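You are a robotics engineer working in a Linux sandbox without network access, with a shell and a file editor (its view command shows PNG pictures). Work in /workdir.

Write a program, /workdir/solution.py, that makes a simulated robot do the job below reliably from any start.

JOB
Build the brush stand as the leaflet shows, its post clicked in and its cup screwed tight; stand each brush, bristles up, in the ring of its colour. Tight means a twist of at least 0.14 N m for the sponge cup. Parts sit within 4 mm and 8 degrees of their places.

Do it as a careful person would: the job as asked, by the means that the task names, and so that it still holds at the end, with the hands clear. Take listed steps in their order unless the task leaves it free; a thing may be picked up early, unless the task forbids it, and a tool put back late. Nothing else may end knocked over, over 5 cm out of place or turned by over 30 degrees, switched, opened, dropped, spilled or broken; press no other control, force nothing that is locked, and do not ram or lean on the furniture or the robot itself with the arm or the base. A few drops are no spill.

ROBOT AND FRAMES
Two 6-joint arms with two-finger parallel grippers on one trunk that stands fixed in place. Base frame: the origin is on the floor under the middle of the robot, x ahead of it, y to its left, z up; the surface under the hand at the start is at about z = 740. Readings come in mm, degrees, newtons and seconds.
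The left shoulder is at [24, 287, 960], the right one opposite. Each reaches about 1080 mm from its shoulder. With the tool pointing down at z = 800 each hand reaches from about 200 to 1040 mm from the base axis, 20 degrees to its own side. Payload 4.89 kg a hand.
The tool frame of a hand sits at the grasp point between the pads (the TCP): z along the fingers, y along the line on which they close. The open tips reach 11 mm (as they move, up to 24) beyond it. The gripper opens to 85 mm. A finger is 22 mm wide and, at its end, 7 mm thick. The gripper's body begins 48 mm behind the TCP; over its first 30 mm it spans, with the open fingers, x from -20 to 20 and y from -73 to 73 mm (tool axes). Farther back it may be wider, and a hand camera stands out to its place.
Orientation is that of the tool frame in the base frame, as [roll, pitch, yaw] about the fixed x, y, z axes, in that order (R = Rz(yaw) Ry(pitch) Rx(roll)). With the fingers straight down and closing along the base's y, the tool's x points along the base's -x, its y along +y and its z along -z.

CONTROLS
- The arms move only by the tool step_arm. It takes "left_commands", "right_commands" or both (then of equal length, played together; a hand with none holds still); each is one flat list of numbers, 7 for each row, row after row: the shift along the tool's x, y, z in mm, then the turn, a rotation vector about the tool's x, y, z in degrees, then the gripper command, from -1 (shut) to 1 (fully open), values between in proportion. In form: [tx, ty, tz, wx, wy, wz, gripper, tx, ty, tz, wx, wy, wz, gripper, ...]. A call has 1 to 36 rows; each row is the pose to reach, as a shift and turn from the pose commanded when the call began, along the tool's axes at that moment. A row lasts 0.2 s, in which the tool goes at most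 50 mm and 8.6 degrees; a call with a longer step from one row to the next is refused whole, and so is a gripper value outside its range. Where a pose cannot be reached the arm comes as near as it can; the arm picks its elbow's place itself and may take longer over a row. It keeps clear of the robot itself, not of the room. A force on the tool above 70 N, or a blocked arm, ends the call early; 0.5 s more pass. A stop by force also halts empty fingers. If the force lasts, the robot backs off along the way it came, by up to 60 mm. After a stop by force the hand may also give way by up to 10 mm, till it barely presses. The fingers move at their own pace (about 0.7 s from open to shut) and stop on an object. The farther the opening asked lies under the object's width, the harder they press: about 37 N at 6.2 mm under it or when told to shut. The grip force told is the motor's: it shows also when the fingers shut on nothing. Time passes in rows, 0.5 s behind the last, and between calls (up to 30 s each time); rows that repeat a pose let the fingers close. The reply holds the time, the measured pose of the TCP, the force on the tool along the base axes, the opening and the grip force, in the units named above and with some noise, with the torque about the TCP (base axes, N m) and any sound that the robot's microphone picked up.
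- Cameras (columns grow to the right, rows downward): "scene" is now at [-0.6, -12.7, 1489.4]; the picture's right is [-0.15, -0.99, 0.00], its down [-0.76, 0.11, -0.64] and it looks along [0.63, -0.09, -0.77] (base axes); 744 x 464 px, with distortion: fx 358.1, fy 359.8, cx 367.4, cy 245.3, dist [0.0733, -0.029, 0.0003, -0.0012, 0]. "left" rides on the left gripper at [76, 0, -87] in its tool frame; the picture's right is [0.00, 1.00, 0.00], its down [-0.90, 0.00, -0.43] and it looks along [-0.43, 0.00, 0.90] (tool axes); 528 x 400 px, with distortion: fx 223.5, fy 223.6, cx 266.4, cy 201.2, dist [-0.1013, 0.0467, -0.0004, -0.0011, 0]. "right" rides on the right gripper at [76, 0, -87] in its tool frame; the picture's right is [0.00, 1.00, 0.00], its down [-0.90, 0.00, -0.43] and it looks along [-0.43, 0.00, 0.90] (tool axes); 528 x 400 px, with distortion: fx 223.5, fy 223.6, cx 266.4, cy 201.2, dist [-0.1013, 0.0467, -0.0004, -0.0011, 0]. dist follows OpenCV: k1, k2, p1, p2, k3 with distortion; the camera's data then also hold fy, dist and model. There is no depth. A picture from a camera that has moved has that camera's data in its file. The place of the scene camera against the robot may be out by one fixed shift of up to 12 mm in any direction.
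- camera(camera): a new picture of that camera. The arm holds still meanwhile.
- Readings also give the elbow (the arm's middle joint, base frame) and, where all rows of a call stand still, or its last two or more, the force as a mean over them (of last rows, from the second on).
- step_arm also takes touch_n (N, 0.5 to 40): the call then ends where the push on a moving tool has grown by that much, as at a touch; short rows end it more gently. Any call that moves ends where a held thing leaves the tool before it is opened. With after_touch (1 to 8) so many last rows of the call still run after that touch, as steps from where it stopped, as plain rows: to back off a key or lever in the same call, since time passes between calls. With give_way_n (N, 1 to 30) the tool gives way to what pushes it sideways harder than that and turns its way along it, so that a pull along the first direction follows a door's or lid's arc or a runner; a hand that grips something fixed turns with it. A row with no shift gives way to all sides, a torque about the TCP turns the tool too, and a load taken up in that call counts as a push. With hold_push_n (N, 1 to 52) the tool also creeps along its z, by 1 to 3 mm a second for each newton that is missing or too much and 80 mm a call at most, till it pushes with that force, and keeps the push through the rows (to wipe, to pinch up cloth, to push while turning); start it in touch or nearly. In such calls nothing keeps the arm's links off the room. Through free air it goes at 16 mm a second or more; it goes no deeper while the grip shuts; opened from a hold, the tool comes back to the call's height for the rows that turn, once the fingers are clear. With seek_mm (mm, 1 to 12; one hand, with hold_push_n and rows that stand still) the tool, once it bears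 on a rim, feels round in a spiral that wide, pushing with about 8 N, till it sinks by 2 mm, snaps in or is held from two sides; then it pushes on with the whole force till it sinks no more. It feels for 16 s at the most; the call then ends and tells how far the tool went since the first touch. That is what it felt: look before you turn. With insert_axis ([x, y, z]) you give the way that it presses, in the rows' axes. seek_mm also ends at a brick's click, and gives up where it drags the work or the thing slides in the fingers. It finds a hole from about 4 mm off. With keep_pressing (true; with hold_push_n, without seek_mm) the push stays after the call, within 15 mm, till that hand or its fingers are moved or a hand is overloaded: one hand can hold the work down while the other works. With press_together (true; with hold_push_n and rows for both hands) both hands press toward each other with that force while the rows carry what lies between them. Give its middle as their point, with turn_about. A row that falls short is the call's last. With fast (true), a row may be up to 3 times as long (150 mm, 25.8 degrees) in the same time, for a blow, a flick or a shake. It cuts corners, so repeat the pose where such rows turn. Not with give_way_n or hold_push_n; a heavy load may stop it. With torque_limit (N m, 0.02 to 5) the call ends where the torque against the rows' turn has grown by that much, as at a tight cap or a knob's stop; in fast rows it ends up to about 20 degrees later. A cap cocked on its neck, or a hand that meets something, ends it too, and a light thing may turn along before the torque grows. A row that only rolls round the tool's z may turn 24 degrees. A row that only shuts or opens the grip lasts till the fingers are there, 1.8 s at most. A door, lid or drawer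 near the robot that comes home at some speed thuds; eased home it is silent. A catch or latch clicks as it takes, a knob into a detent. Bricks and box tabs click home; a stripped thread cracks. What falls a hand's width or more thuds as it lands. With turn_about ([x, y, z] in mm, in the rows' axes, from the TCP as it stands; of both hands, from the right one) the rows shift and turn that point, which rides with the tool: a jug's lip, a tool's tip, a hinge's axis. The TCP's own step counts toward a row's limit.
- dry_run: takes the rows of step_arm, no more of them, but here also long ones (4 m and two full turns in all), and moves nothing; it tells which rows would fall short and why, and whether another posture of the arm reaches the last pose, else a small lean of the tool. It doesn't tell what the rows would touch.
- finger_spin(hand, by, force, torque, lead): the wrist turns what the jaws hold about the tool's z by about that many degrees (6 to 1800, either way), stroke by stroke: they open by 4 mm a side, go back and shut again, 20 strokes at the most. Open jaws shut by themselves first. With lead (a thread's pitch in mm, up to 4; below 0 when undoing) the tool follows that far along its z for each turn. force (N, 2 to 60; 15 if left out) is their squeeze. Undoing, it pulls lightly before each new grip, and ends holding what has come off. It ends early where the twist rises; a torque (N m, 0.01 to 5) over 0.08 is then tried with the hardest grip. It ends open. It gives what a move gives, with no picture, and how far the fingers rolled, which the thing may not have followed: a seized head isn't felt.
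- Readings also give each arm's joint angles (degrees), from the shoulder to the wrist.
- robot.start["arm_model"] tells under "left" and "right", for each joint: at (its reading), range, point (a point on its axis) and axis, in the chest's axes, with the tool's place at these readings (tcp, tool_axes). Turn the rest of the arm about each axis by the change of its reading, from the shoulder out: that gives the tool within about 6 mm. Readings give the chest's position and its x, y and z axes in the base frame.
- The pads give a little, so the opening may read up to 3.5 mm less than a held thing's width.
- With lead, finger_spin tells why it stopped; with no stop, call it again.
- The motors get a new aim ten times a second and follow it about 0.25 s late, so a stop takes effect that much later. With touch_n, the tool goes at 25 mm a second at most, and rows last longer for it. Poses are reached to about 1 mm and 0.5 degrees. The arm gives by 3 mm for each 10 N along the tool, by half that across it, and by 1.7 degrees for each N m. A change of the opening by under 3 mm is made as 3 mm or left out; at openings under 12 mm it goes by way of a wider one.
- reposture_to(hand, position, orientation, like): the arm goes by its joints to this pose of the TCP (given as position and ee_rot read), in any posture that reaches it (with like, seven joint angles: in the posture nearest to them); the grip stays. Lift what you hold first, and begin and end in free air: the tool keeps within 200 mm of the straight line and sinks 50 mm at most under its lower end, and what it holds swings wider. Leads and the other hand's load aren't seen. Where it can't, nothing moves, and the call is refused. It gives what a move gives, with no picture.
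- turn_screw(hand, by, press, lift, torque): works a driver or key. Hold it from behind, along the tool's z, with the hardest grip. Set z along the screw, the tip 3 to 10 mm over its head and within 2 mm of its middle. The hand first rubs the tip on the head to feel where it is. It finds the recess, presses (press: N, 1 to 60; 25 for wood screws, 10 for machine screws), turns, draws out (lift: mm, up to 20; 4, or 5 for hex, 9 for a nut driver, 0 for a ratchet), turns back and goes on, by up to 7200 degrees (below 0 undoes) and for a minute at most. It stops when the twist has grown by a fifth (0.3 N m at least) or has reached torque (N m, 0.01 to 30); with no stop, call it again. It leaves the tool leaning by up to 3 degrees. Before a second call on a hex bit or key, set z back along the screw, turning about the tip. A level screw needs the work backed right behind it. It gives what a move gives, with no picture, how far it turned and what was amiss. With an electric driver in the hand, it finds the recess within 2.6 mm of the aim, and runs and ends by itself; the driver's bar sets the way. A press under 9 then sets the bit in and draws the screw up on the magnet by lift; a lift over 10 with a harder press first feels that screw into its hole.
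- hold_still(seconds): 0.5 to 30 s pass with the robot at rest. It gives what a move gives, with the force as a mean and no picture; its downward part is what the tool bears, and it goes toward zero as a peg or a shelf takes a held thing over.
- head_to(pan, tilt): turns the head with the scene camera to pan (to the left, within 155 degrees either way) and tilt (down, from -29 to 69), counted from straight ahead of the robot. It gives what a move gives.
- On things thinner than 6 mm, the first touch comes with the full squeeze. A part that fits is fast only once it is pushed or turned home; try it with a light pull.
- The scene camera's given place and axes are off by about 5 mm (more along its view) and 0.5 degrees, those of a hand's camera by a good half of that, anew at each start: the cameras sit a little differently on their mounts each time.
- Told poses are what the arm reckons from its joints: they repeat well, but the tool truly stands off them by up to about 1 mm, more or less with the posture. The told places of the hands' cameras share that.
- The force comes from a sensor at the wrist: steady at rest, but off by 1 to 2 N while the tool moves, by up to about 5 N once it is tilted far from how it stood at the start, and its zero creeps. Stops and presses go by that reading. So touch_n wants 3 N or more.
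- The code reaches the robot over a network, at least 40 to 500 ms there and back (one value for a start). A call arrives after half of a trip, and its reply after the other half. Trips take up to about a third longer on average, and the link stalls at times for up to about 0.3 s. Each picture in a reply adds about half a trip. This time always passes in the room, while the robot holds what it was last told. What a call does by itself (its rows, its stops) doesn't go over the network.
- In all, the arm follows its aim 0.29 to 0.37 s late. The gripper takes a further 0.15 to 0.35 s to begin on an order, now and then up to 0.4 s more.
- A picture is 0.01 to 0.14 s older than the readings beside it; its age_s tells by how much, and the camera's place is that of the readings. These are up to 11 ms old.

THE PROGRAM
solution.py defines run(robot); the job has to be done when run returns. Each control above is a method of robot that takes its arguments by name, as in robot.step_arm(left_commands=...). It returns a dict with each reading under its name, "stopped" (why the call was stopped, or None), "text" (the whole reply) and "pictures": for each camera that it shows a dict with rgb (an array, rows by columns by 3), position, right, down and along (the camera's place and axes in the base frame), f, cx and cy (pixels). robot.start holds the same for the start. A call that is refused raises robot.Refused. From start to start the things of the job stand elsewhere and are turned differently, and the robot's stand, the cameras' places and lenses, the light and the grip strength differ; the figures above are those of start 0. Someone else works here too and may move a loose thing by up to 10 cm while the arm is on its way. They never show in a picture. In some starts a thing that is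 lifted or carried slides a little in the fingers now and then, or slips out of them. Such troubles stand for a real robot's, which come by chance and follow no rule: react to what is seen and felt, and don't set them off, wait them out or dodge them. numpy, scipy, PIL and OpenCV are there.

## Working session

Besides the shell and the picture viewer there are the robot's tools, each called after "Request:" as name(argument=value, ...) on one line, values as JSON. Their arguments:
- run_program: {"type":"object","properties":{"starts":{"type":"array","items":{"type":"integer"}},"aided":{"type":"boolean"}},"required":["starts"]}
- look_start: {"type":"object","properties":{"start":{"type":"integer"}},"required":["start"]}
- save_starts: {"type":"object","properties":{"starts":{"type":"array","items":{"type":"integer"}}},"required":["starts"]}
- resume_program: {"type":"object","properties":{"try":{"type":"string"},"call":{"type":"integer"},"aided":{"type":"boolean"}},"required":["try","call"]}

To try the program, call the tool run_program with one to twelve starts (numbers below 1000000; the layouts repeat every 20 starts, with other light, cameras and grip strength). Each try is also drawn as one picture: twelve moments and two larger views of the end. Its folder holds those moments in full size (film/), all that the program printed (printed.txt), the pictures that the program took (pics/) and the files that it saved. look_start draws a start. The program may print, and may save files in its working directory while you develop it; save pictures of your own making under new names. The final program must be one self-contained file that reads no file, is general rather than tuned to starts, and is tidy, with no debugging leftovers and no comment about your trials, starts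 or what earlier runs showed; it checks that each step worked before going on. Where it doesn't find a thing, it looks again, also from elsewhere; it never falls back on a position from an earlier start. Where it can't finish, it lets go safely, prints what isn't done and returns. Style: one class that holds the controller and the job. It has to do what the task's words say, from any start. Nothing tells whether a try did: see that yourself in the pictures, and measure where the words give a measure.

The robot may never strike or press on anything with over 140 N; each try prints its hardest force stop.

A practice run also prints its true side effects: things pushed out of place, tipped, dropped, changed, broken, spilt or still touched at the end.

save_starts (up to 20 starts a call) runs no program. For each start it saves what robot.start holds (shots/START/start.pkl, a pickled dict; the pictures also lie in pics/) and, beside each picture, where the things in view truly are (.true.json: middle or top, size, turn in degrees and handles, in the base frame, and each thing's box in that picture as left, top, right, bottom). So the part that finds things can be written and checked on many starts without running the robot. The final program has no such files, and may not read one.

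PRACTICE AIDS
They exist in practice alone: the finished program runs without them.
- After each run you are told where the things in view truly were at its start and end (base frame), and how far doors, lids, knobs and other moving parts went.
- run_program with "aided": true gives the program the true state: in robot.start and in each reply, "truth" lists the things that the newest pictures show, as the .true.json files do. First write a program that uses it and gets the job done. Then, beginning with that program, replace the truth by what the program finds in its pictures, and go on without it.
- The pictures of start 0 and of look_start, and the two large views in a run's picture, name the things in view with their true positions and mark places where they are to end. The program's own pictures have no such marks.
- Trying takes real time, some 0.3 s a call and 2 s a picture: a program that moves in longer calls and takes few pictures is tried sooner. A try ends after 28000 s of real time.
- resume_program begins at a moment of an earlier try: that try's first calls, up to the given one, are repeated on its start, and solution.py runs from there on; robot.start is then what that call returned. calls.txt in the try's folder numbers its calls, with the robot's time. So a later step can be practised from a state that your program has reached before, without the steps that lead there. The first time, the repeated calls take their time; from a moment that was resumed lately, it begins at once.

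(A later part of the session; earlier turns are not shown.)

```bash
cd /workdir && sed -n 441,872p src/c_class.py
```

```text
    def check_grip(self, hand, view, in_doubt):
        """Measures how the held thing sits between the fingers; a small slide counts if in doubt."""
        held, tool = self.held[hand], self.tool(hand)
        slid, swung = fit_held(view, held.name, grip_moves(held.name, tool, held.frame),
                               (held.last_view, held.origin))
        if in_doubt or gap(slid, swung) > 7:
            held.frame = inverse(tool) @ swung
        elif gap(slid, tool @ held.frame) > 2.5:
            held.frame = inverse(tool) @ slid

    def unseen(self, hand, names, view):
        """Those things that are not seen in their places, in a view or else from round about."""
        def shows(one, name):
            shown = self.shown(name, self.seat(name))
            return likeness([one], shown, self.seat(name)) > SHAPES[shown].seen

        views, missing = [view], []
        for name in names:
            more = islice(self.look_round(hand, name, self.seat(name), from_low=True), 3)
            while not any(shows(one, name) for one in views):
                view = next(more, None)
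                if view is None:
                    missing.append(name)
                    break
                views.append(view)
        return missing

    # Handling

    def seat(self, name):
        """Where a thing belongs."""
        if name in BRUSHES:
            return raised(self.poses["disc"] @ pose(ring_place(name)), TABLE + BRUSH_HEIGHTS[0])
        return raised(self.poses["foot"], TABLE + PARTS[name][0])

    def goal(self, name):
        """Where a thing is let go."""
        return shifted(self.seat(name), SLIDE.get(name, 0.0) * Z)

    def choose_grasp(self, hand, name, frame, targets):
        """The best pair of ways to take a thing and to set it down at one of some targets."""
        shape, frames, pairs = SHAPES[name], [frame], []
        if lies(frame) and "sleeve" in name:
            frames.append(frame @ pose(shape.length * Z, turn(X, 180)))
        holds = holds_for(name, frame, targets[0])
        for frame, (rank, hold) in product(frames, enumerate(holds)):
            takes = ways_to_hold(hand, name, frame, hold, self.poses, name in BRUSHES or not lies(frame))
            for order, target in enumerate(targets if takes else []):
                puts = ways_to_hold(hand, name, target, hold, self.poses, not lies(target))
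                pairs += [(take.cost + put.cost + 0.2 * rank / len(holds) + 0.04 * order, take, put)
                          for take in takes for put in puts if (put.yaw - take.yaw) % shape.alike == 0]
        for _, *ways in sorted(pairs, key=lambda pair: pair[0]):
            if all(self.in_reach(hand, way) for way in ways):
                return ways
        return None

    def in_reach(self, hand, way):
        if way.in_reach is None:
            ready = backed_off(way.tool, READY)
            way.in_reach = bool(self.route(hand, ready, way.tool, shifted(way.tool, 150 * Z),
                                           shifted(ready, 120 * Z)))
        return way.in_reach

    def take(self, hand, name, targets):
        """Grips a thing, looking at it on the way in; gives the target that the grip suits."""
        ways = targets and self.choose_grasp(hand, name, self.poses[name], targets)
        if not ways:
            return None
        take, put = ways
        self.clues[name] = self.poses[name] = take.tool @ inverse(take.grasp)
        self.openings[hand] = take.opening
        self.travel(hand, backed_off(take.tool, READY))
        views = []
        for back in (30, 0, None):
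            views.append(self.look(hand))
            if not self.confirm(name, views) or gap(self.poses[name] @ take.grasp, take.tool) > 7:
                raise RuntimeError(f"the {name} is not where it was")
            tool = self.poses[name] @ take.grasp
            if back is not None and not self.move(hand, backed_off(tool, back), 8, touch_n=5):
                raise RuntimeError(f"something is in the way to the {name}")
        origin = self.poses.pop(name)
        self.held[hand] = SimpleNamespace(
            name=name, frame=between_pads(name, inverse(self.tool(hand)) @ origin, take.grip),
            origin=origin, last_view=views[-1], spin=pose(axes=turn(Z, put.yaw - take.yaw)),
            opening=put.opening, fits=gap(targets[0], self.goal(name)) < 1)
        self.grip(hand, EGG_GRIP if name == "egg" else 0)
        if name != "egg" and abs(self.state[hand + "_opening"] - take.width) > 4.5:
            self.release(hand, origin)
            raise RuntimeError(f"the {name} is not gripped as meant")
        return put.tool @ inverse(put.grasp)

    def lift(self, hand, by, along=Z):
        """Raises the held thing; if it is caught, lets go of it where it is."""
        start, held = self.aims[hand], self.held[hand]
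        if not self.shift(hand, by * along, touch_n=6):
            self.go(hand, start, 5)
            self.release(hand, start @ held.frame)
            raise RuntimeError(f"the {held.name} does not come up")

    def holding_at(self, hand, target, up=0.0):
        """The tool's pose that brings the held thing to a target, or that much over it."""
        held = self.held[hand]
        return shifted(target, up * Z) @ held.spin @ inverse(held.frame)

    def height(self, hand):
        """How high the held thing's underside is over the table."""
        return (self.tool(hand) @ self.held[hand].frame)[2, 3] - TABLE

    def lower(self, hand, height, force=4, step=5.0):
        """Lowers the held thing to a height, or until it touches."""
        return self.shift(hand, (height - self.height(hand)) * Z, step, touch_n=force)

    def hover(self, hand, target, up):
        """Brings the held thing's underside exactly over a target; False if it meets something."""
        self.go(hand, self.holding_at(hand, target, up + 16), 15)
        if not any(self.move(hand, self.holding_at(hand, target, up + 4), 1.0, touch_n=3)
                   for _ in range(2)):
            return False
        for _ in range(2):
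            off = (target - self.tool(hand) @ self.held[hand].frame)[:2, 3]
            if np.linalg.norm(off) > 0.45:
                self.shift(hand, np.append(0.8 * off, -2))
        return True

    def enter_ring(self, hand):
        """Eases a brush's tip through the disc, which bears only a light touch."""
        return any(self.lower(hand, BRUSH_HEIGHTS[1] - 9, 3, 1.0) for _ in range(2))

    def sink(self, hand, name):
        """Lowers the held thing into its place, feeling for the way if it stops early."""
        seat, _, limit = PARTS.get(name, BRUSH_HEIGHTS)
        goal = seat + SLIDE.get(name, -4.0)
        self.lower(hand, goal)
        for _ in range(2):
            if self.height(hand) > limit:
                self.lower(hand, goal, 6, 2.0)
        if self.height(hand) > limit and (name in PARTS or self.height(hand) < 28):
            self.feel(hand, 4 if name in PARTS else 2.5)
            self.lower(hand, goal)
        return self.height(hand) <= limit

    def insert(self, hand, name):
        """Brings the held thing over its place and down into it."""
        seat, entry, _ = PARTS.get(name, BRUSH_HEIGHTS)
        for attempt, aside in enumerate((0, 0, 2.2, -2.2)):
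            self.travel(hand, self.holding_at(hand, self.seat(name), entry - seat + 25))
            view = self.look(hand)
            self.check_grip(hand, view, attempt > 0)
            self.check_stand(hand, view)
            target = shifted(self.seat(name), aside * np.cross(self.aims[hand][:3, 1], Z))
            if (self.hover(hand, target, entry - seat + 4)
                    and (name in PARTS or self.enter_ring(hand)) and self.sink(hand, name)):
                return
            self.unload(hand)
            self.lift(hand, entry + 25 - self.height(hand))
            if self.post_popped:
                break
        raise RuntimeError(f"the {name} does not go in")

    def click(self, hand):
        """Presses the post home and tries it with a light pull."""
        for force in (20, 28):
            self.shift(hand, -22 * Z, 1.0, touch_n=force)
            self.unload(hand)
            self.shift(hand, 3 * Z)
            if self.load(hand) < -3:
                self.unload(hand)
                return
        raise RuntimeError("the post does not click in")

    def spin(self, hand, by, **options):
        """Turns the held thing along its thread; tells whether it has come to a firm stop."""
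        reply = self.call("finger_spin", hand=hand, by=by, lead=np.copysign(PITCH, by), **options)
        self.aims[hand] = self.tool(hand)
        self.screwed += np.copysign(reply["fingers rolled"], by)
        return "rose to the torque" in (reply["stopped"] or "")

    def screw(self, hand):
        """Spins the cup down until it is tight. If that is too early, it sits askew."""
        stops = any(self.spin(hand, 720, torque=TIGHT) for _ in range(4))
        if stops and self.screwed > 720:
            return
        if stops:
            self.spin(hand, -self.screwed - 180)
        self.screwed = 0.0
        self.grip(hand, 0)
        raise RuntimeError("the cup does not get tight")

    def release(self, hand, place):
        """Lets go of the held thing at a place and backs away from it."""
        held, self.held[hand] = self.held[hand], None
        self.poses[held.name] = place
        self.grip(hand, held.opening)
        self.go(hand, backed_off(self.aims[hand], READY), 20)

    def put_down(self, hand, place):
        """Sets the held thing down at a place away from the stand."""
        self.travel(hand, self.holding_at(hand, place, 45))
        self.lower(hand, place[2, 3] - TABLE - 3, 3, 2.0)
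        if self.height(hand) > place[2, 3] - TABLE + 8 and not lies(place):
            self.feel(hand, 4)
            self.lower(hand, place[2, 3] - TABLE - 3, 3, 2.0)
        self.release(hand, place)

    def put_back(self, hand):
        self.lift(hand, 16)
        self.held[hand].spin = pose()
        self.put_down(hand, self.held[hand].origin)

    def free_places(self, hand, name, tilt):
        """Poses on the emptiest parts of the board from which a thing is easily fitted."""
        spots = carry(self.poses["board"], [(x, y, 16) for x in (0, -60, 60) for y in (0, -45, 45)])
        if tilt and SHAPES[name].length > 100:
            spots = spots[:1]
        others = [other for other in ("foot", *ORDER) if other in self.poses and other != name]
        room = np.min([distance_to(other, self.poses[other], spots) for other in others], 0)
        spin = spin_of(self.poses[name]) if name == "post" else 0
        places = [resting(name, spots[index], spots[index, 2], yaw, tilt, spin)
                  for index in np.argsort(-np.minimum(room, 90), kind="stable")[:2]
                  for yaw in ((60, -60, 0, 120, -120, 180) if tilt else (0,))]
        return [place for place in places if self.choose_grasp(hand, name, place, [self.goal(name)])]

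    def pick_up(self, hand, name, targets):
        """Takes a thing and lifts it, a brush along its own axis; gives the target for it."""
        frame, target = self.poses[name], self.take(hand, name, targets)
        if target is not None:
            self.lift(hand, 70 if name in BRUSHES else 16, Z if lies(frame) else frame[:3, 2])
        return target

    def set_aside(self, hand, name, tilt=None):
        """Moves a thing to a free place on the board, if there is a way."""
        if tilt is None:
            tilts = SHAPES[name].tilts + (0,) * (name not in BRUSHES)
            tilt = min(tilts, key=lambda one: abs(one - tilt_of(self.poses[name])))
        place = self.pick_up(hand, name, self.free_places(hand, name, tilt))
        if place is not None:
            self.put_down(hand, place)
        return place is not None

    def make_room(self, hand, name):
        """Sets aside a small loose part that is next to a thing, if there is one."""
        centre = carry(self.poses[name], [middle_of(name)])
        near = [other for other in PARTS
                if other in self.poses and other not in (name, "post", "disc", *self.done)
                and distance_to(other, self.poses[other], centre) < 60]
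        return any(self.study(hand, other) and self.set_aside(hand, other) for other in near)

    def fetch(self, hand, name):
        """Takes a thing so that it can be fitted, setting it down more handily first if need be."""
        for _ in range(4):
            if name not in self.in_block():
                if not (name in self.poses and self.study(hand, name) or self.find(hand, name)):
                    raise RuntimeError(f"the {name} was not found")
            if name == "cup" and lies(self.poses[name]):
                if self.set_aside(hand, name, 0):
                    continue
            elif self.pick_up(hand, name, [self.goal(name)]) is not None:
                return
            awkward = lies(self.poses[name]) or name in BRUSHES
            if not (awkward and self.set_aside(hand, name) or self.make_room(hand, name)):
                break
        raise RuntimeError(f"there is no free way to take the {name}")

    # The job

    def is_seated(self, name, frame):
        """Whether a thing that is let go at a pose, if that is known, ends in its place."""
        seat, below = self.seat(name), PARTS[name][1] if name in PARTS else BRUSH_HEIGHTS[2]
        return (frame is not None and gap(raised(frame, seat[2, 3]), seat) < 6
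                and frame[2, 3] < TABLE + below)

    def install(self, hand, name):
        """Gets one thing into its place on the stand, from wherever it is now."""
        fasten = {"post": self.click, "cup": self.screw}.get(name)
        if self.held[hand]:
            self.insert(hand, name)
        elif not self.is_seated(name, self.poses.get(name)):
            self.fetch(hand, name)
            self.insert(hand, name)
        elif fasten and self.take(hand, name, [self.seat(name)]) is None:
            raise RuntimeError(f"there is no free way to the {name}")
        if self.held[hand]:
            if fasten:
                fasten(hand)
            self.release(hand, self.seat(name))
        self.done.append(name)
        view = self.look(hand)
        self.follow_stand(view)
        if self.unseen(hand, [name], view):
            self.miss(name)
            raise RuntimeError(f"the {name} is not seen in its place")
        if name == "egg":
            self.right_egg(hand)

    def right_egg(self, hand):
        """Looks at the egg in the cup from round about, and sets it in anew while it leans."""
        for limit in (5, 6.5, 8):
            seat = self.seat("egg")
            views = list(islice(self.look_round(hand, "egg", seat, from_low=True), 3))
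            frame = fit_egg(self.free_of(views, ["cup"]), seat)
            if tilt_of(frame) < limit:
                return
            self.done.remove("egg")
            self.poses["egg"] = frame
            if limit == 8 or self.pick_up(hand, "egg", [seat]) is None:
                raise RuntimeError("the egg leans in the cup")
            self.insert(hand, "egg")
            self.release(hand, self.seat("egg"))
            self.done.append("egg")

    def miss(self, name):
        self.done.remove(name)
        self.clues[name] = self.poses.pop(name)

    def get_clear(self, hand):
        """Takes a hand away from where a step has failed, and notes what it has lost."""
        held = self.held[hand]
        if held and self.still_holds(hand):
            self.unload(hand)
            self.lift(hand, 16)
        elif held:
            self.held[hand], self.clues[held.name] = None, self.tool(hand) @ held.frame
            if self.is_seated(held.name, self.clues[held.name]):
                self.poses[held.name] = self.seat(held.name)
            elif gap(self.clues[held.name], held.origin) < 25:
                self.poses[held.name] = held.origin
            self.shift(hand, 60 * Z, 30)
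        else:
            self.move(hand, backed_off(self.aims[hand], READY), 20)
        self.park(hand)
        if not self.held[hand]:
            self.grip(hand, OPEN)

    def press_home(self, hand):
        """Clicks the post in again, by the cup on its top."""
        if self.take(hand, "cup", [self.seat("cup")]) is None:
            raise RuntimeError("there is no free way to the cup")
        try:
            self.click(hand)
            self.post_popped = False
        finally:
            self.release(hand, self.seat("cup"))

    def recover(self, hand, name, in_doubt):
        """Gets the hand clear after a step has failed, and looks at everything anew."""
        self.get_clear(hand)
        self.find_stand(OTHER[hand])
        if self.post_popped and "cup" in self.done:
            self.press_home(OTHER[hand])
        self.park(OTHER[hand])
        if self.held[hand] or self.is_seated(name, self.poses.get(name)) and not in_doubt:
            return
        if name in PARTS:
            self.find_parts(hand)
        else:
            self.find_brushes(hand, self.in_block())
        if name in self.poses and not in_doubt and (name in BRUSHES or self.study(hand, name)):
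            return
        if not self.unseen(hand, [name], self.look(hand)):
            self.poses[name] = self.seat(name)
        elif name in BRUSHES and not self.find(hand, name):
            self.find_brushes(hand, self.in_block() + [name])

    def persist(self, hand, name):
        """Tries a step until it works; a grip that has failed twice is given up for a new one."""
        for attempt in range(5):
            try:
                held = self.held[hand]
                if held and self.still_holds(hand) and (attempt in (2, 4) or not held.fits):
                    self.put_back(hand)
                if attempt or self.post_popped:
                    self.recover(hand, name, attempt == 3)
                self.park(OTHER[hand], LOOKOUT if name == "disc" else PARKING)
                self.install(hand, name)
                return True
            except RuntimeError as trouble:
                print(f"Trouble: {trouble}.")
        self.let_go(hand)
        return False

    def build(self):
        """Follows the leaflet, and then makes sure that nothing loose has gone from the stand.

        One brush that neither hand gets at may wait until the others are out of its way."""
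        for _ in range(3):
            waiting = False
            for name in ORDER:
                hands = HANDS if name in PARTS else HANDS[::-1]
                if name not in self.done and not any(self.persist(hand, name) for hand in hands):
                    if waiting or name in PARTS:
                        raise RuntimeError(f"the {name} could not be put in its place")
                    waiting = True
            self.park("left")
            self.park("right", LOOKOUT)
            loose = [name for name in self.done if name == "egg" or name in BRUSHES]
            for name in self.unseen("right", loose, self.look("right")):
                self.miss(name)
            self.park("right")
            if len(self.done) == len(ORDER):
                return

    def let_go(self, hand):
        """Frees a hand and takes it out of the way."""
        try:
            if self.held[hand] and self.still_holds(hand):
                self.put_back(hand)
            self.get_clear(hand)
        except RuntimeError:
            if self.held[hand] and self.still_holds(hand):
                self.lower(hand, 0, 3, 2.0)
                self.release(hand, self.tool(hand) @ self.held[hand].frame)

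    def run(self):
        try:
            self.survey()
            self.build()
        except (RuntimeError, ValueError) as trouble:
            print(f"Stopped: {trouble}.")
            for hand in HANDS if self.clues else ():
                with suppress(RuntimeError):
                    self.let_go(hand)
        missing = [name for name in ORDER if name not in self.done]
        if missing:
            print(f"Not in place: {', '.join(missing)}.")
        if self.post_popped:
            print("The post is no longer clicked in.")
        if not missing and not self.post_popped:
            print("The stand is built and every brush stands in its ring.")


def run(robot):
    BrushStand(robot).run()
```

View /workdir/start0/pics/000_scene.png

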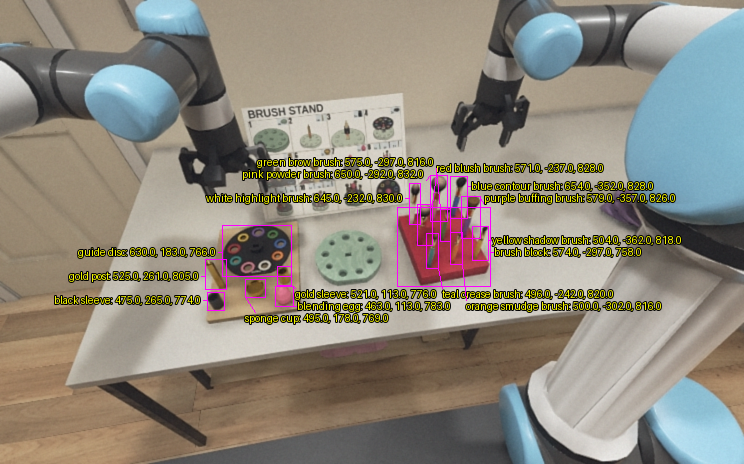

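```bash
cd /workdir && cat dev/wrap.py dev/e13.py dev/e14.py dev/t32.py dev/ed.py dev/off.py; ls runs | tail -30
```

```text
# ---- development wrapper
import pickle as _pk, time as _time, traceback as _tb, os as _os
np.set_printoptions(precision=1, suppress=True, linewidth=200)
_TN = {'post': 'gold post', 'disc': 'guide disc', 'cup': 'sponge cup', 'egg': 'blending egg', 'foot': 'marble foot', 'board': 'parts board', 'block': 'brush block'}
_job = []
class Dev(BrushStand):
    def __init__(self, robot):
        super().__init__(robot); self.lf = open('log.txt', 'w'); self.n = 0; self.t0 = _time.time(); self.depth = 0; self.truth = {}; self.tag = ''
        self.note(robot.start)
    def note(self, r):
        for t in r.get('truth', []) or []: self.truth[t['name']] = (t, self.state['t'])
    def say(self, *a):
        print('%6.1f' % self.state['t'], ' ' * self.depth, *a, file=self.lf, flush=True)
    def call(self, control, **kw):
        r = super().call(control, **kw); self.note(r)
        ex = [l[:170] for l in r['text'].split('\n') if l.startswith(('heard', 'fingers', 'felt', 'seek', 'went'))]
        h = self.h = 'left' if 'left_commands' in kw else 'right' if 'right_commands' in kw else kw.get('hand', getattr(self, 'h', 'left'))
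        o = {k: v for k, v in kw.items() if 'commands' not in k and k != 'insert_axis'}
        if control not in ('camera', 'dry_run'):
            S = self.state
            self.say('.', control[:4], h[0], np.array(S[h + '_position']), tool_angles(h, self.tool(h)), 'F', np.array(S[h + '_contact_force']), 'g', S[h + '_opening'], S[h + '_grasp_force'], o or '', (r['stopped'] or '').replace('the force on the tool changed by as much as was asked; the commanded pose now lies on the row', 'TOUCH' + ' ' * 99)[:110].strip(), ex or '')
            if 'seek_mm' in kw or control == 'finger_spin': self.say('   ', [l[:300] for l in r['text'].split('\n') if not l.startswith(('t:', 'left_', 'right_', 'chest', 'head'))])
        return r
    def view(self, camera, picture):
        self.n += 1
        _os.makedirs('v', exist_ok=True)
        pic = dict(picture); pic['rgb'] = cv2.imencode('.png', np.ascontiguousarray(picture['rgb']))[1]
        _pk.dump({'pic': pic, 'read': {k: v for k, v in self.state.items() if k not in ('pictures', 'text', 'arm_model')}, 'mount': self.mounts[camera], 'camera': camera, 'poses': dict(self.poses), 'done': list(self.done), 'tag': self.tag,
                  'truth': {k: v[0] for k, v in self.truth.items() if self.state['t'] - v[1] < 1}, 'held': {h: v and (v.name, v.frame) for h, v in self.held.items()}}, open('v/%03d.pkl' % self.n, 'wb'))
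        self.say('* view', self.n, camera)
        self.last = super().view(camera, picture); return self.last
    def err(self, name, frame=None):
        frame = self.poses.get(name) if frame is None else frame
        if frame is None: return 'none'
        t = [v for k, v in self.truth.items() if k == _TN.get(name, name) or (name in BRUSHES and k.startswith(name + ' '))]
        c = carry(frame, middle_of(name) + (4 * X if name in ('foot', 'disc') else 0))
        out = '%s %s yaw %.1f tilt %.1f' % (name, c, yaw_of(frame), tilt_of(frame))
        if t: out += ' | err %s yaw %.1f tilt %s%s' % (c - t[0][0]['centre'], t[0][0]['yaw'] + 90, t[0][0]['tilt'], ' (old)' if self.state['t'] - t[0][1] > 3 else '')
        return out
def _trace(name):
    inner = getattr(BrushStand, name, None)
    if inner is None: return
    def outer(self, *a, **k):
        sa = [x for x in a if isinstance(x, (str, int, float)) or (isinstance(x, list) and x and isinstance(x[0], str))]
        old = self.tag; self.tag = name + ' ' + ' '.join(map(str, sa)); self.say('>', name, *sa); self.depth += 1; t = _time.process_time()
        h0 = name == 'check_grip' and self.held[a[0]].frame
        try:
            r = inner(self, *a, **k)
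        except Exception as e:
            self.depth -= 1; self.tag = old; self.say('!', name, repr(e)); raise
        self.depth -= 1; self.tag = old
        names = [x for x in sa if isinstance(x, str) and x in SHAPES] + [y for x in sa if isinstance(x, list) for y in x]
        if name in ('find_stand', 'check_stand'): names = ['foot'] + ['disc'] * ('disc' in self.done)
        if name == 'find_brushes': names = ['block']
        if name == 'check_grip' and self.held[a[0]]:
            h = self.held[a[0]]; self.say('  held', h.frame[:3, 3], h.frame[:3, 2] * 57.3, self.err(h.name, self.tool(a[0]) @ h.frame))
            if gap(h0, h.frame) > 0: self.say('  CORRECTED', h.name, (self.tool(a[0]) @ (h.frame - h0))[:3, 3], 'turn %.1f' % angle_between(h0, h.frame), 'was', self.err(h.name, self.tool(a[0]) @ h0).split('|')[-1])
        if name == 'unseen': self.say('  score', [(n, round(float(likeness([a[2]], self.shown(n, self.seat(n)), self.seat(n))), 2)) for n in a[1]]); names = []
        if name == 'sightings': self.say('  ', [(round(float(s), 2), np.round(carry(f, middle_of(n))).astype(int).tolist(), int(tilt_of(f))) for s, n, f in r]); return r
        if name == 'choose_grasp': self.say('  ', [(round(w.cost, 2), tool_angles(a[0], w.tool), w.opening) for w in r or []]); names = []; 
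        self.say("<", name, r if isinstance(r, (bool, np.bool_, float, list)) and name != "choose_grasp" else '', 'cpu %.1f' % (_time.process_time() - t), *[('\n' + ' ' * 12 if len(names) > 1 else '') + self.err(n) for n in names if n in self.poses])
        return r
    setattr(Dev, name, outer)
for _n in 'calibrate sightings search find measure find_stand locate find_brushes find_parts install take choose_grasp insert check_grip check_stand click screw release unseen recover put_down put_back press_home let_go study pin_down fetch set_aside make_room right_egg'.split(): _trace(_n)
def _experiment(job): job.run()
def run(robot):
    global _lk
    job = Dev(robot); _job[:] = [job]
    try: _experiment(job)
    except Exception:
        job.say(_tb.format_exc()); print(_tb.format_exc()[-90:])
    _pk.dump({k: getattr(job, k) for k in ('poses', 'done', 'mounts', 'openings')}, open('end.pkl', 'wb'))
    print('real %.0f cpu %.0f' % (_time.time() - job.t0, _time.process_time()))
_fit_egg = fit_egg
def fit_egg(views, seat):
    f = _fit_egg(views, seat); _job[0].say('EGG', len(views), _job[0].err('egg', f)); return f
# drop experiment: some parts and brushes are let go in mid carry
NP, NB, LIMIT = 2, 0, 1500
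def _experiment(job):
    rng = np.random.default_rng(int(job.robot.start['pictures']['scene']['rgb'].sum()) % 100000)
    drops = {str(n): int(rng.integers(1, 12)) for n in rng.choice(list(PARTS), NP, replace=False)}
    drops.update({str(n): int(rng.integers(2, 17)) for n in rng.choice(BRUSH_ORDER, NB, replace=False)})
    st = SimpleNamespace(rows=0)
    play0, persist0, call0 = job.play, job.persist, job.call
    class Enough(Exception): pass
    def call(control, **kw):
        if job.state['t'] > LIMIT and not any(job.held.values()): raise Enough('time')
        return call0(control, **kw)
    def play(hand, poses, **o):
        held = job.held[hand]
        if held and held.name in drops and job.tag.startswith('insert'):
            k = drops[held.name] - st.rows; st.rows += len(poses)
            if k < len(poses) or o:
                k = max(0, min(k, len(poses) - 1)); drops.pop(held.name); st.rows = 0
                rows = job.commands(hand, poses + [poses[-1]] * 3)
                for i in range(k, len(poses) + 3): rows[hand + '_commands'][7 * i + 6] = 2 * (SHAPES[held.name].width + 18) / OPEN - 1
                job.call('step_arm', **rows); job.aims[hand] = job.tool(hand)
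                job.say('DROP', held.name, 'tip at', (poses[k] @ held.frame)[:3, 3])
                return play0(hand, [job.aims[hand]] * 2)
        return play0(hand, poses, **o)
    def persist(hand, name):
        if NB == 0 and name in BRUSHES or not drops and name in BRUSHES and job.done[-1] in BRUSHES and NB < 0: raise Enough('parts done')
        return persist0(hand, name)
    job.play, job.persist, job.call = play, persist, call
    try: job.run()
    except Enough as e: print('END', e, len(job.done))
# drop experiment: some parts and brushes are let go in mid carry
NP, NB, LIMIT = 1, 0, 1500
def _experiment(job):
    rng = np.random.default_rng(int(job.robot.start['pictures']['scene']['rgb'].sum()) % 100000)
    drops = {str(n): int(rng.integers(1, 12)) for n in rng.choice(list(PARTS), NP, replace=False)}
    drops.update({str(n): int(rng.integers(2, 17)) for n in rng.choice(BRUSH_ORDER, NB, replace=False)})
    st = SimpleNamespace(rows=0, lean=float(rng.choice([12, 16, 25, 40])))
    drops = {str(rng.choice(['post', 'post', 'disc'])): int(rng.integers(1, 9))}
    release0 = job.release
    def release(hand, place):
        if job.held[hand].name == 'egg' and st.lean and gap(place, job.seat('egg')) < 1:
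            job.shift(hand, 4 * Z); h = job.held[hand]; a = job.aims[hand]
            c = carry(a @ h.frame, 15 * Z); T = pose(c, turn(a[:3, 1], st.lean if tool_angles(hand, a)[1] > 20 else -st.lean)) @ pose(-c)
            job.move(hand, T @ a); job.shift(hand, -6 * Z, 1, touch_n=3); job.say('LEAN', st.lean); st.lean = 0
        release0(hand, place)
    job.release = release
    play0, persist0, call0 = job.play, job.persist, job.call
    class Enough(Exception): pass
    def call(control, **kw):
        if job.state['t'] > LIMIT and not any(job.held.values()): raise Enough('time')
        return call0(control, **kw)
    def play(hand, poses, **o):
        held = job.held[hand]
        if held and held.name in drops and job.tag.startswith('insert'):
            k = drops[held.name] - st.rows; st.rows += len(poses)
            if k < len(poses) or o:
                k = max(0, min(k, len(poses) - 1)); drops.pop(held.name); st.rows = 0
                rows = job.commands(hand, poses + [poses[-1]] * 3)
                for i in range(k, len(poses) + 3): rows[hand + '_commands'][7 * i + 6] = 2 * (SHAPES[held.name].width + 18) / OPEN - 1
                job.call('step_arm', **rows); job.aims[hand] = job.tool(hand)
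                job.say('DROP', held.name, 'tip at', (poses[k] @ held.frame)[:3, 3])
                return play0(hand, [job.aims[hand]] * 2)
        return play0(hand, poses, **o)
    def persist(hand, name):
        if NB == 0 and name in BRUSHES or not drops and name in BRUSHES and job.done[-1] in BRUSHES and NB < 0: raise Enough('parts done')
        return persist0(hand, name)
    job.play, job.persist, job.call = play, persist, call
    try: job.run()
    except Enough as e: print('END', e, len(job.done))
# replay pin_down / sightings on logged views of run 026
exec(open('/workdir/dev/off.py').read())
def test(r,ns,name,close):
    vs=[load(r,n) for n in ns]; j=job_of(vs[0]); j.poses.pop(name,None)
    T=[true_of(v.d['truth'].values(),name) for v in vs]; T=[t for t in T if t][0]
    vs=j.free_of(vs,j.clutter(name)); t=time.time(); c=np.array(T['centre'])
    if close:
        ok=j.pin_down(name,vs,c+(8,-6,0)); f=j.poses.get(name)
        print(r,name,'true',c,T['yaw']+90,T['tilt'],'->',ok,f is not None and (carry(f,middle_of(name)+4*X*(name=='disc'))-c,round(yaw_of(f),1),round(tilt_of(f),1),spin_of(f)),'%.1fs'%(time.time()-t))
    else:
        F=j.sightings(vs,name,c+(30,50,0),(300,280))
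        print(r,name,'true',c,T['tilt'],[(round(float(s),2),np.round(carry(f,middle_of(name))-c).astype(int).tolist(),int(tilt_of(f))) for s,_,f in F],'%.1fs'%(time.time()-t))
if __name__=='__main__':
  for r,ns in (('026_start180',range(59,63)),('026_start185',range(36,40)),('026_start191',range(35,39)),('026_start181',range(34,38))): test(r,ns,'disc',0)
  for r,ns in (('026_start180',range(71,74)),('026_start181',range(38,41))): test(r,ns,'disc',1)
class Ed:
    def __init__(s,f): s.f='/workdir/'+f; s.c=open(s.f).read()
    def rep(s,a,b,n=1):
        assert s.c.count(a)==n,(s.c.count(a),a); s.c=s.c.replace(a,b); return s
    def method(s,name,new):
        c=s.c; i=c.index('    def %s('%name); j=min(x for x in (c.find('\n    def ',i+5),c.find('\n    # ',i+5),c.find('\n\ndef run',i)) if x>0)
        s.c=c[:i]+new.strip('\n')+('\n' if new.strip() else '')+c[j+(0 if new.strip() else 1):]; return s
    def func(s,name,new):
        c=s.c; i=c.index('\ndef %s('%name)+1; j=c.find('\n\n\n',i); j=len(c) if j<0 else j+3
        s.c=c[:i]+(new.strip('\n')+('\n\n\n' if j<len(c) else '\n') if new.strip() else '')+c[j:]; return s
    def save(s): open(s.f,'w').write(s.c)
import sys,pickle,json,time,glob,numpy as np,cv2
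np.set_printoptions(precision=2,suppress=True,linewidth=170)
exec(open('/workdir/src/a_head.py').read()+open('/workdir/src/b_see.py').read()+open('/workdir/src/c_class.py').read())
def toolpose(r,h): return pose(r[h+'_position'],Rotation.from_euler('xyz',r[h+'_ee_rot'],degrees=True).as_matrix())
def hands(r): return [(toolpose(r,h),r[h+'_opening']) for h in HANDS]
def draw(view,items,S=2,mask=True,crop=None):
    im=view.rgb.copy()
    if mask: im[...,2]+=60*(1-view.seen)
    im=cv2.resize(np.clip(im,0,255).astype(np.uint8),None,fx=S,fy=S,interpolation=cv2.INTER_CUBIC)
    for n,T in items:
        if n in('table','leaflet') or carry(inverse(view.frame),carry(T,SHAPES[n].points))[:,2].min()<10: continue
        for p in SHAPES[n].pieces:
            h=cv2.convexHull(project(view,carry(T,p.points)))
            cv2.polylines(im,[((np.clip(h,-3000,3000)+.5)*S*16-8).astype(np.int32)],True,(0,255,255),1,cv2.LINE_AA,4)
    if crop is not None:
        c=((project(view,crop[0])+.5)*S).astype(int); r=int(crop[1]*S); im=cv2.getRectSubPix(im,(2*r,2*r),(float(c[0]),float(c[1])))
    return im[::-1,::-1].copy() if view.rgb.shape[1]==528 else im
def sheet(ims,cols,f='pics/a.png'):
    h=max(i.shape[0] for i in ims);w=max(i.shape[1] for i in ims); W=np.zeros((h*((len(ims)+cols-1)//cols),w*cols,3),np.uint8)
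    for k,i in enumerate(ims): W[k//cols*h:k//cols*h+i.shape[0],k%cols*w:k%cols*w+i.shape[1]]=i
    cv2.imwrite('/workdir/'+f,W[...,::-1])
def label(im,t):
    cv2.putText(im,t,(3,14),0,.45,(0,0,0),3); cv2.putText(im,t,(3,14),0,.45,(255,255,0),1); return im
def load(run,n):
    d=pickle.load(open(sorted(glob.glob(f'/workdir/runs/{run}*'))[0]+'/v/%03d.pkl'%n,'rb')); d['pic']['rgb']=cv2.imdecode(d['pic']['rgb'],1)
    v=make_view(d['pic'],d['mount'],hands(d['read'])); v.d=d; return v
def items(v):
    return list(v.d['poses'].items())+[(x[0],toolpose(v.d['read'],h)@x[1]) for h,x in v.d['held'].items() if x]
TN = {'post': 'gold post', 'disc': 'guide disc', 'cup': 'sponge cup', 'egg': 'blending egg', 'foot': 'marble foot', 'board': 'parts board', 'block': 'brush block'}
def true_of(T,name):
    return next((t for t in T if t['name']==TN.get(name,name) or (name in BRUSHES and t['name'].startswith(name+' '))),None)
def job_of(v):
    j=BrushStand(SimpleNamespace(start=v.d['read'])); j.poses=dict(v.d['poses']); j.done=list(v.d['done'])
    j.held={h:x and SimpleNamespace(name=x[0],frame=x[1]) for h,x in v.d['held'].items()}; return j
026_start182
026_start183
026_start185
026_start186
026_start187
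026_start188
026_start189
026_start191
026_start192
026_start194
027_start180
027_start181
027_start182
027_start183
027_start185
027_start187
027_start189
027_start191
027_start204
027_start210
027_start213
027_start215
028_start203
028_start206
028_start211
028_start220
028_start221
028_start230
028_start233
028_start235
```

```bash
cd /workdir && grep -n -v '^ *[0-9.]* *\. ' runs/028_start220/log.txt | cut -c1-210 | sed -n '/DROP/,$p' | head -90
```

```text
115:  90.7    DROP post tip at [534.  195.  827.2]
117:  92.6   ! insert RuntimeError('the post left the fingers')
118:  92.6  ! install RuntimeError('the post left the fingers')
119:  92.6  > recover left post False
125: 103.6   > find_stand right
128: 109.8    * view 17 right
130: 113.8    * view 18 right
131: 113.8    > locate foot
132: 113.8    < locate  cpu 0.4 foot [575.5 -49.7 751. ] yaw 0.2 tilt 0.0 | err [-0.5  0.3  0. ] yaw 0.0 tilt 0
133: 113.8   < find_stand  cpu 0.6 foot [575.5 -49.7 751. ] yaw 0.2 tilt 0.0 | err [-0.5  0.3  0. ] yaw 0.0 tilt 0
137: 121.9   > find_parts left
140: 127.6    * view 19 left
142: 130.4    * view 20 left
144: 133.7    * view 21 left
146: 136.4    * view 22 left
147: 136.4    > locate board
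148: 136.4    < locate  cpu 0.1 board [575.4 182.4 748. ] yaw -0.1 tilt 0.0 | err [-2.6 -0.6  0. ] yaw 0.0 tilt 0
149: 136.4    > search ['disc']
150: 136.4     > sightings disc
151: 136.4        [(1.37, [624, 183, 766], 0)]
152: 136.4    < search [] cpu 1.6 disc [627.9 182.7 765.5] yaw -0.2 tilt 0.6 | err [-2.1 -0.3 -0.5] yaw 0.0 tilt 0
153: 136.4    > search ['post', 'black sleeve', 'gold sleeve', 'cup', 'egg']
154: 136.4     > sightings post
155: 136.4        [(0.6, [531, 110, 760], 89), (0.6, [531, 110, 760], 89)]
156: 136.4     > sightings black sleeve
157: 136.4        [(0.7, [474, 265, 774], 0), (0.43, [478, 264, 770], 89)]
158: 136.4     > sightings gold sleeve
159: 136.4        [(0.53, [486, 179, 776], 0), (0.52, [487, 179, 770], 89), (0.43, [517, 113, 770], 89), (0.39, [510, 111, 776], 0), (0.31, [531, 97, 770], 89)]
160: 136.4     > sightings cup
161: 136.4        [(0.82, [492, 179, 770], 0), (0.7, [494, 182, 774], 69), (0.37, [517, 111, 774], 69), (0.33, [515, 112, 770], 0)]
162: 136.4     > sightings egg
163: 136.4        [(0.88, [461, 113, 783], 0), (0.75, [461, 106, 773], 114), (0.75, [461, 106, 775], 95), (0.75, [461, 107, 777], 77)]
164: 136.4    < search [] cpu 3.5 
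165:            post [531.4 110.  760.5] yaw -76.3 tilt 90.0 | err [-1.6 -1.   0.5] yaw -76.0 tilt 90 
166:            black sleeve [474.2 264.9 774. ] yaw -0.0 tilt 0.0 | err [-0.8 -0.1  0. ] yaw -53.0 tilt 0 
167:            gold sleeve [517.  113.4 769.5] yaw 0.8 tilt 90.0 | err [ 5.   2.4 -6.5] yaw -12.0 tilt 0 
168:            cup [491.5 178.8 769.5] yaw -0.0 tilt 0.0 | err [-1.5 -0.2  0.5] yaw -1.0 tilt 0 
169:            egg [460.6 113.2 783. ] yaw -0.0 tilt 0.0 | err [-2.4  0.2  0. ] yaw 0.0 tilt 0
170: 136.4   < find_parts  cpu 5.5
171: 136.4   > study left post
175: 150.2    * view 23 left
179: 159.1    * view 24 left
182: 165.5    * view 25 left
183: 165.5    > pin_down post
184: 165.5     > sightings post
185: 165.5        []
186: 165.5    < pin_down False cpu 2.1
187: 165.5   < study False cpu 2.4
188: 165.5   * view 26 left
189: 165.5   > unseen left ['post']
192: 172.7    * view 27 left
195: 178.2    * view 28 left
197: 182.2    * view 29 left
198: 182.2     score [('post', 0.0)]
199: 182.2   < unseen ['post'] cpu 0.3
200: 182.2  < recover  cpu 8.9
201: 182.2  > install left post
202: 182.2   > fetch left post
203: 182.2    > find left post
206: 188.0     * view 30 left
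209: 192.3     * view 31 left
211: 195.4     * view 32 left
213: 198.2     * view 33 left
214: 198.2     > sightings post
215: 198.2        []
218: 205.9     * view 34 left
220: 209.2     * view 35 left
223: 213.5     * view 36 left
224: 213.5     > sightings post
225: 213.5        []
227: 216.9     * view 37 left
229: 219.7     * view 38 left
231: 222.9     * view 39 left
233: 225.7     * view 40 left
234: 225.7     > sightings post
235: 225.7        [(0.37, [525, 136, 760], 89)]
236: 225.7     > study left post
240: 235.2      * view 41 left
243: 240.3      * view 42 left
247: 249.4      * view 43 left
248: 249.4      > pin_down post
249: 249.4       > sightings post
250: 249.4          []
251: 249.4      < pin_down False cpu 2.2
252: 249.4     < study False cpu 2.5
256: 260.3     * view 44 left
257: 260.3     > sightings post
258: 260.3        [(0.39, [641, -526, 788], 0)]
259: 260.3     > study left post
260: 260.3     < study False cpu 1.9
```

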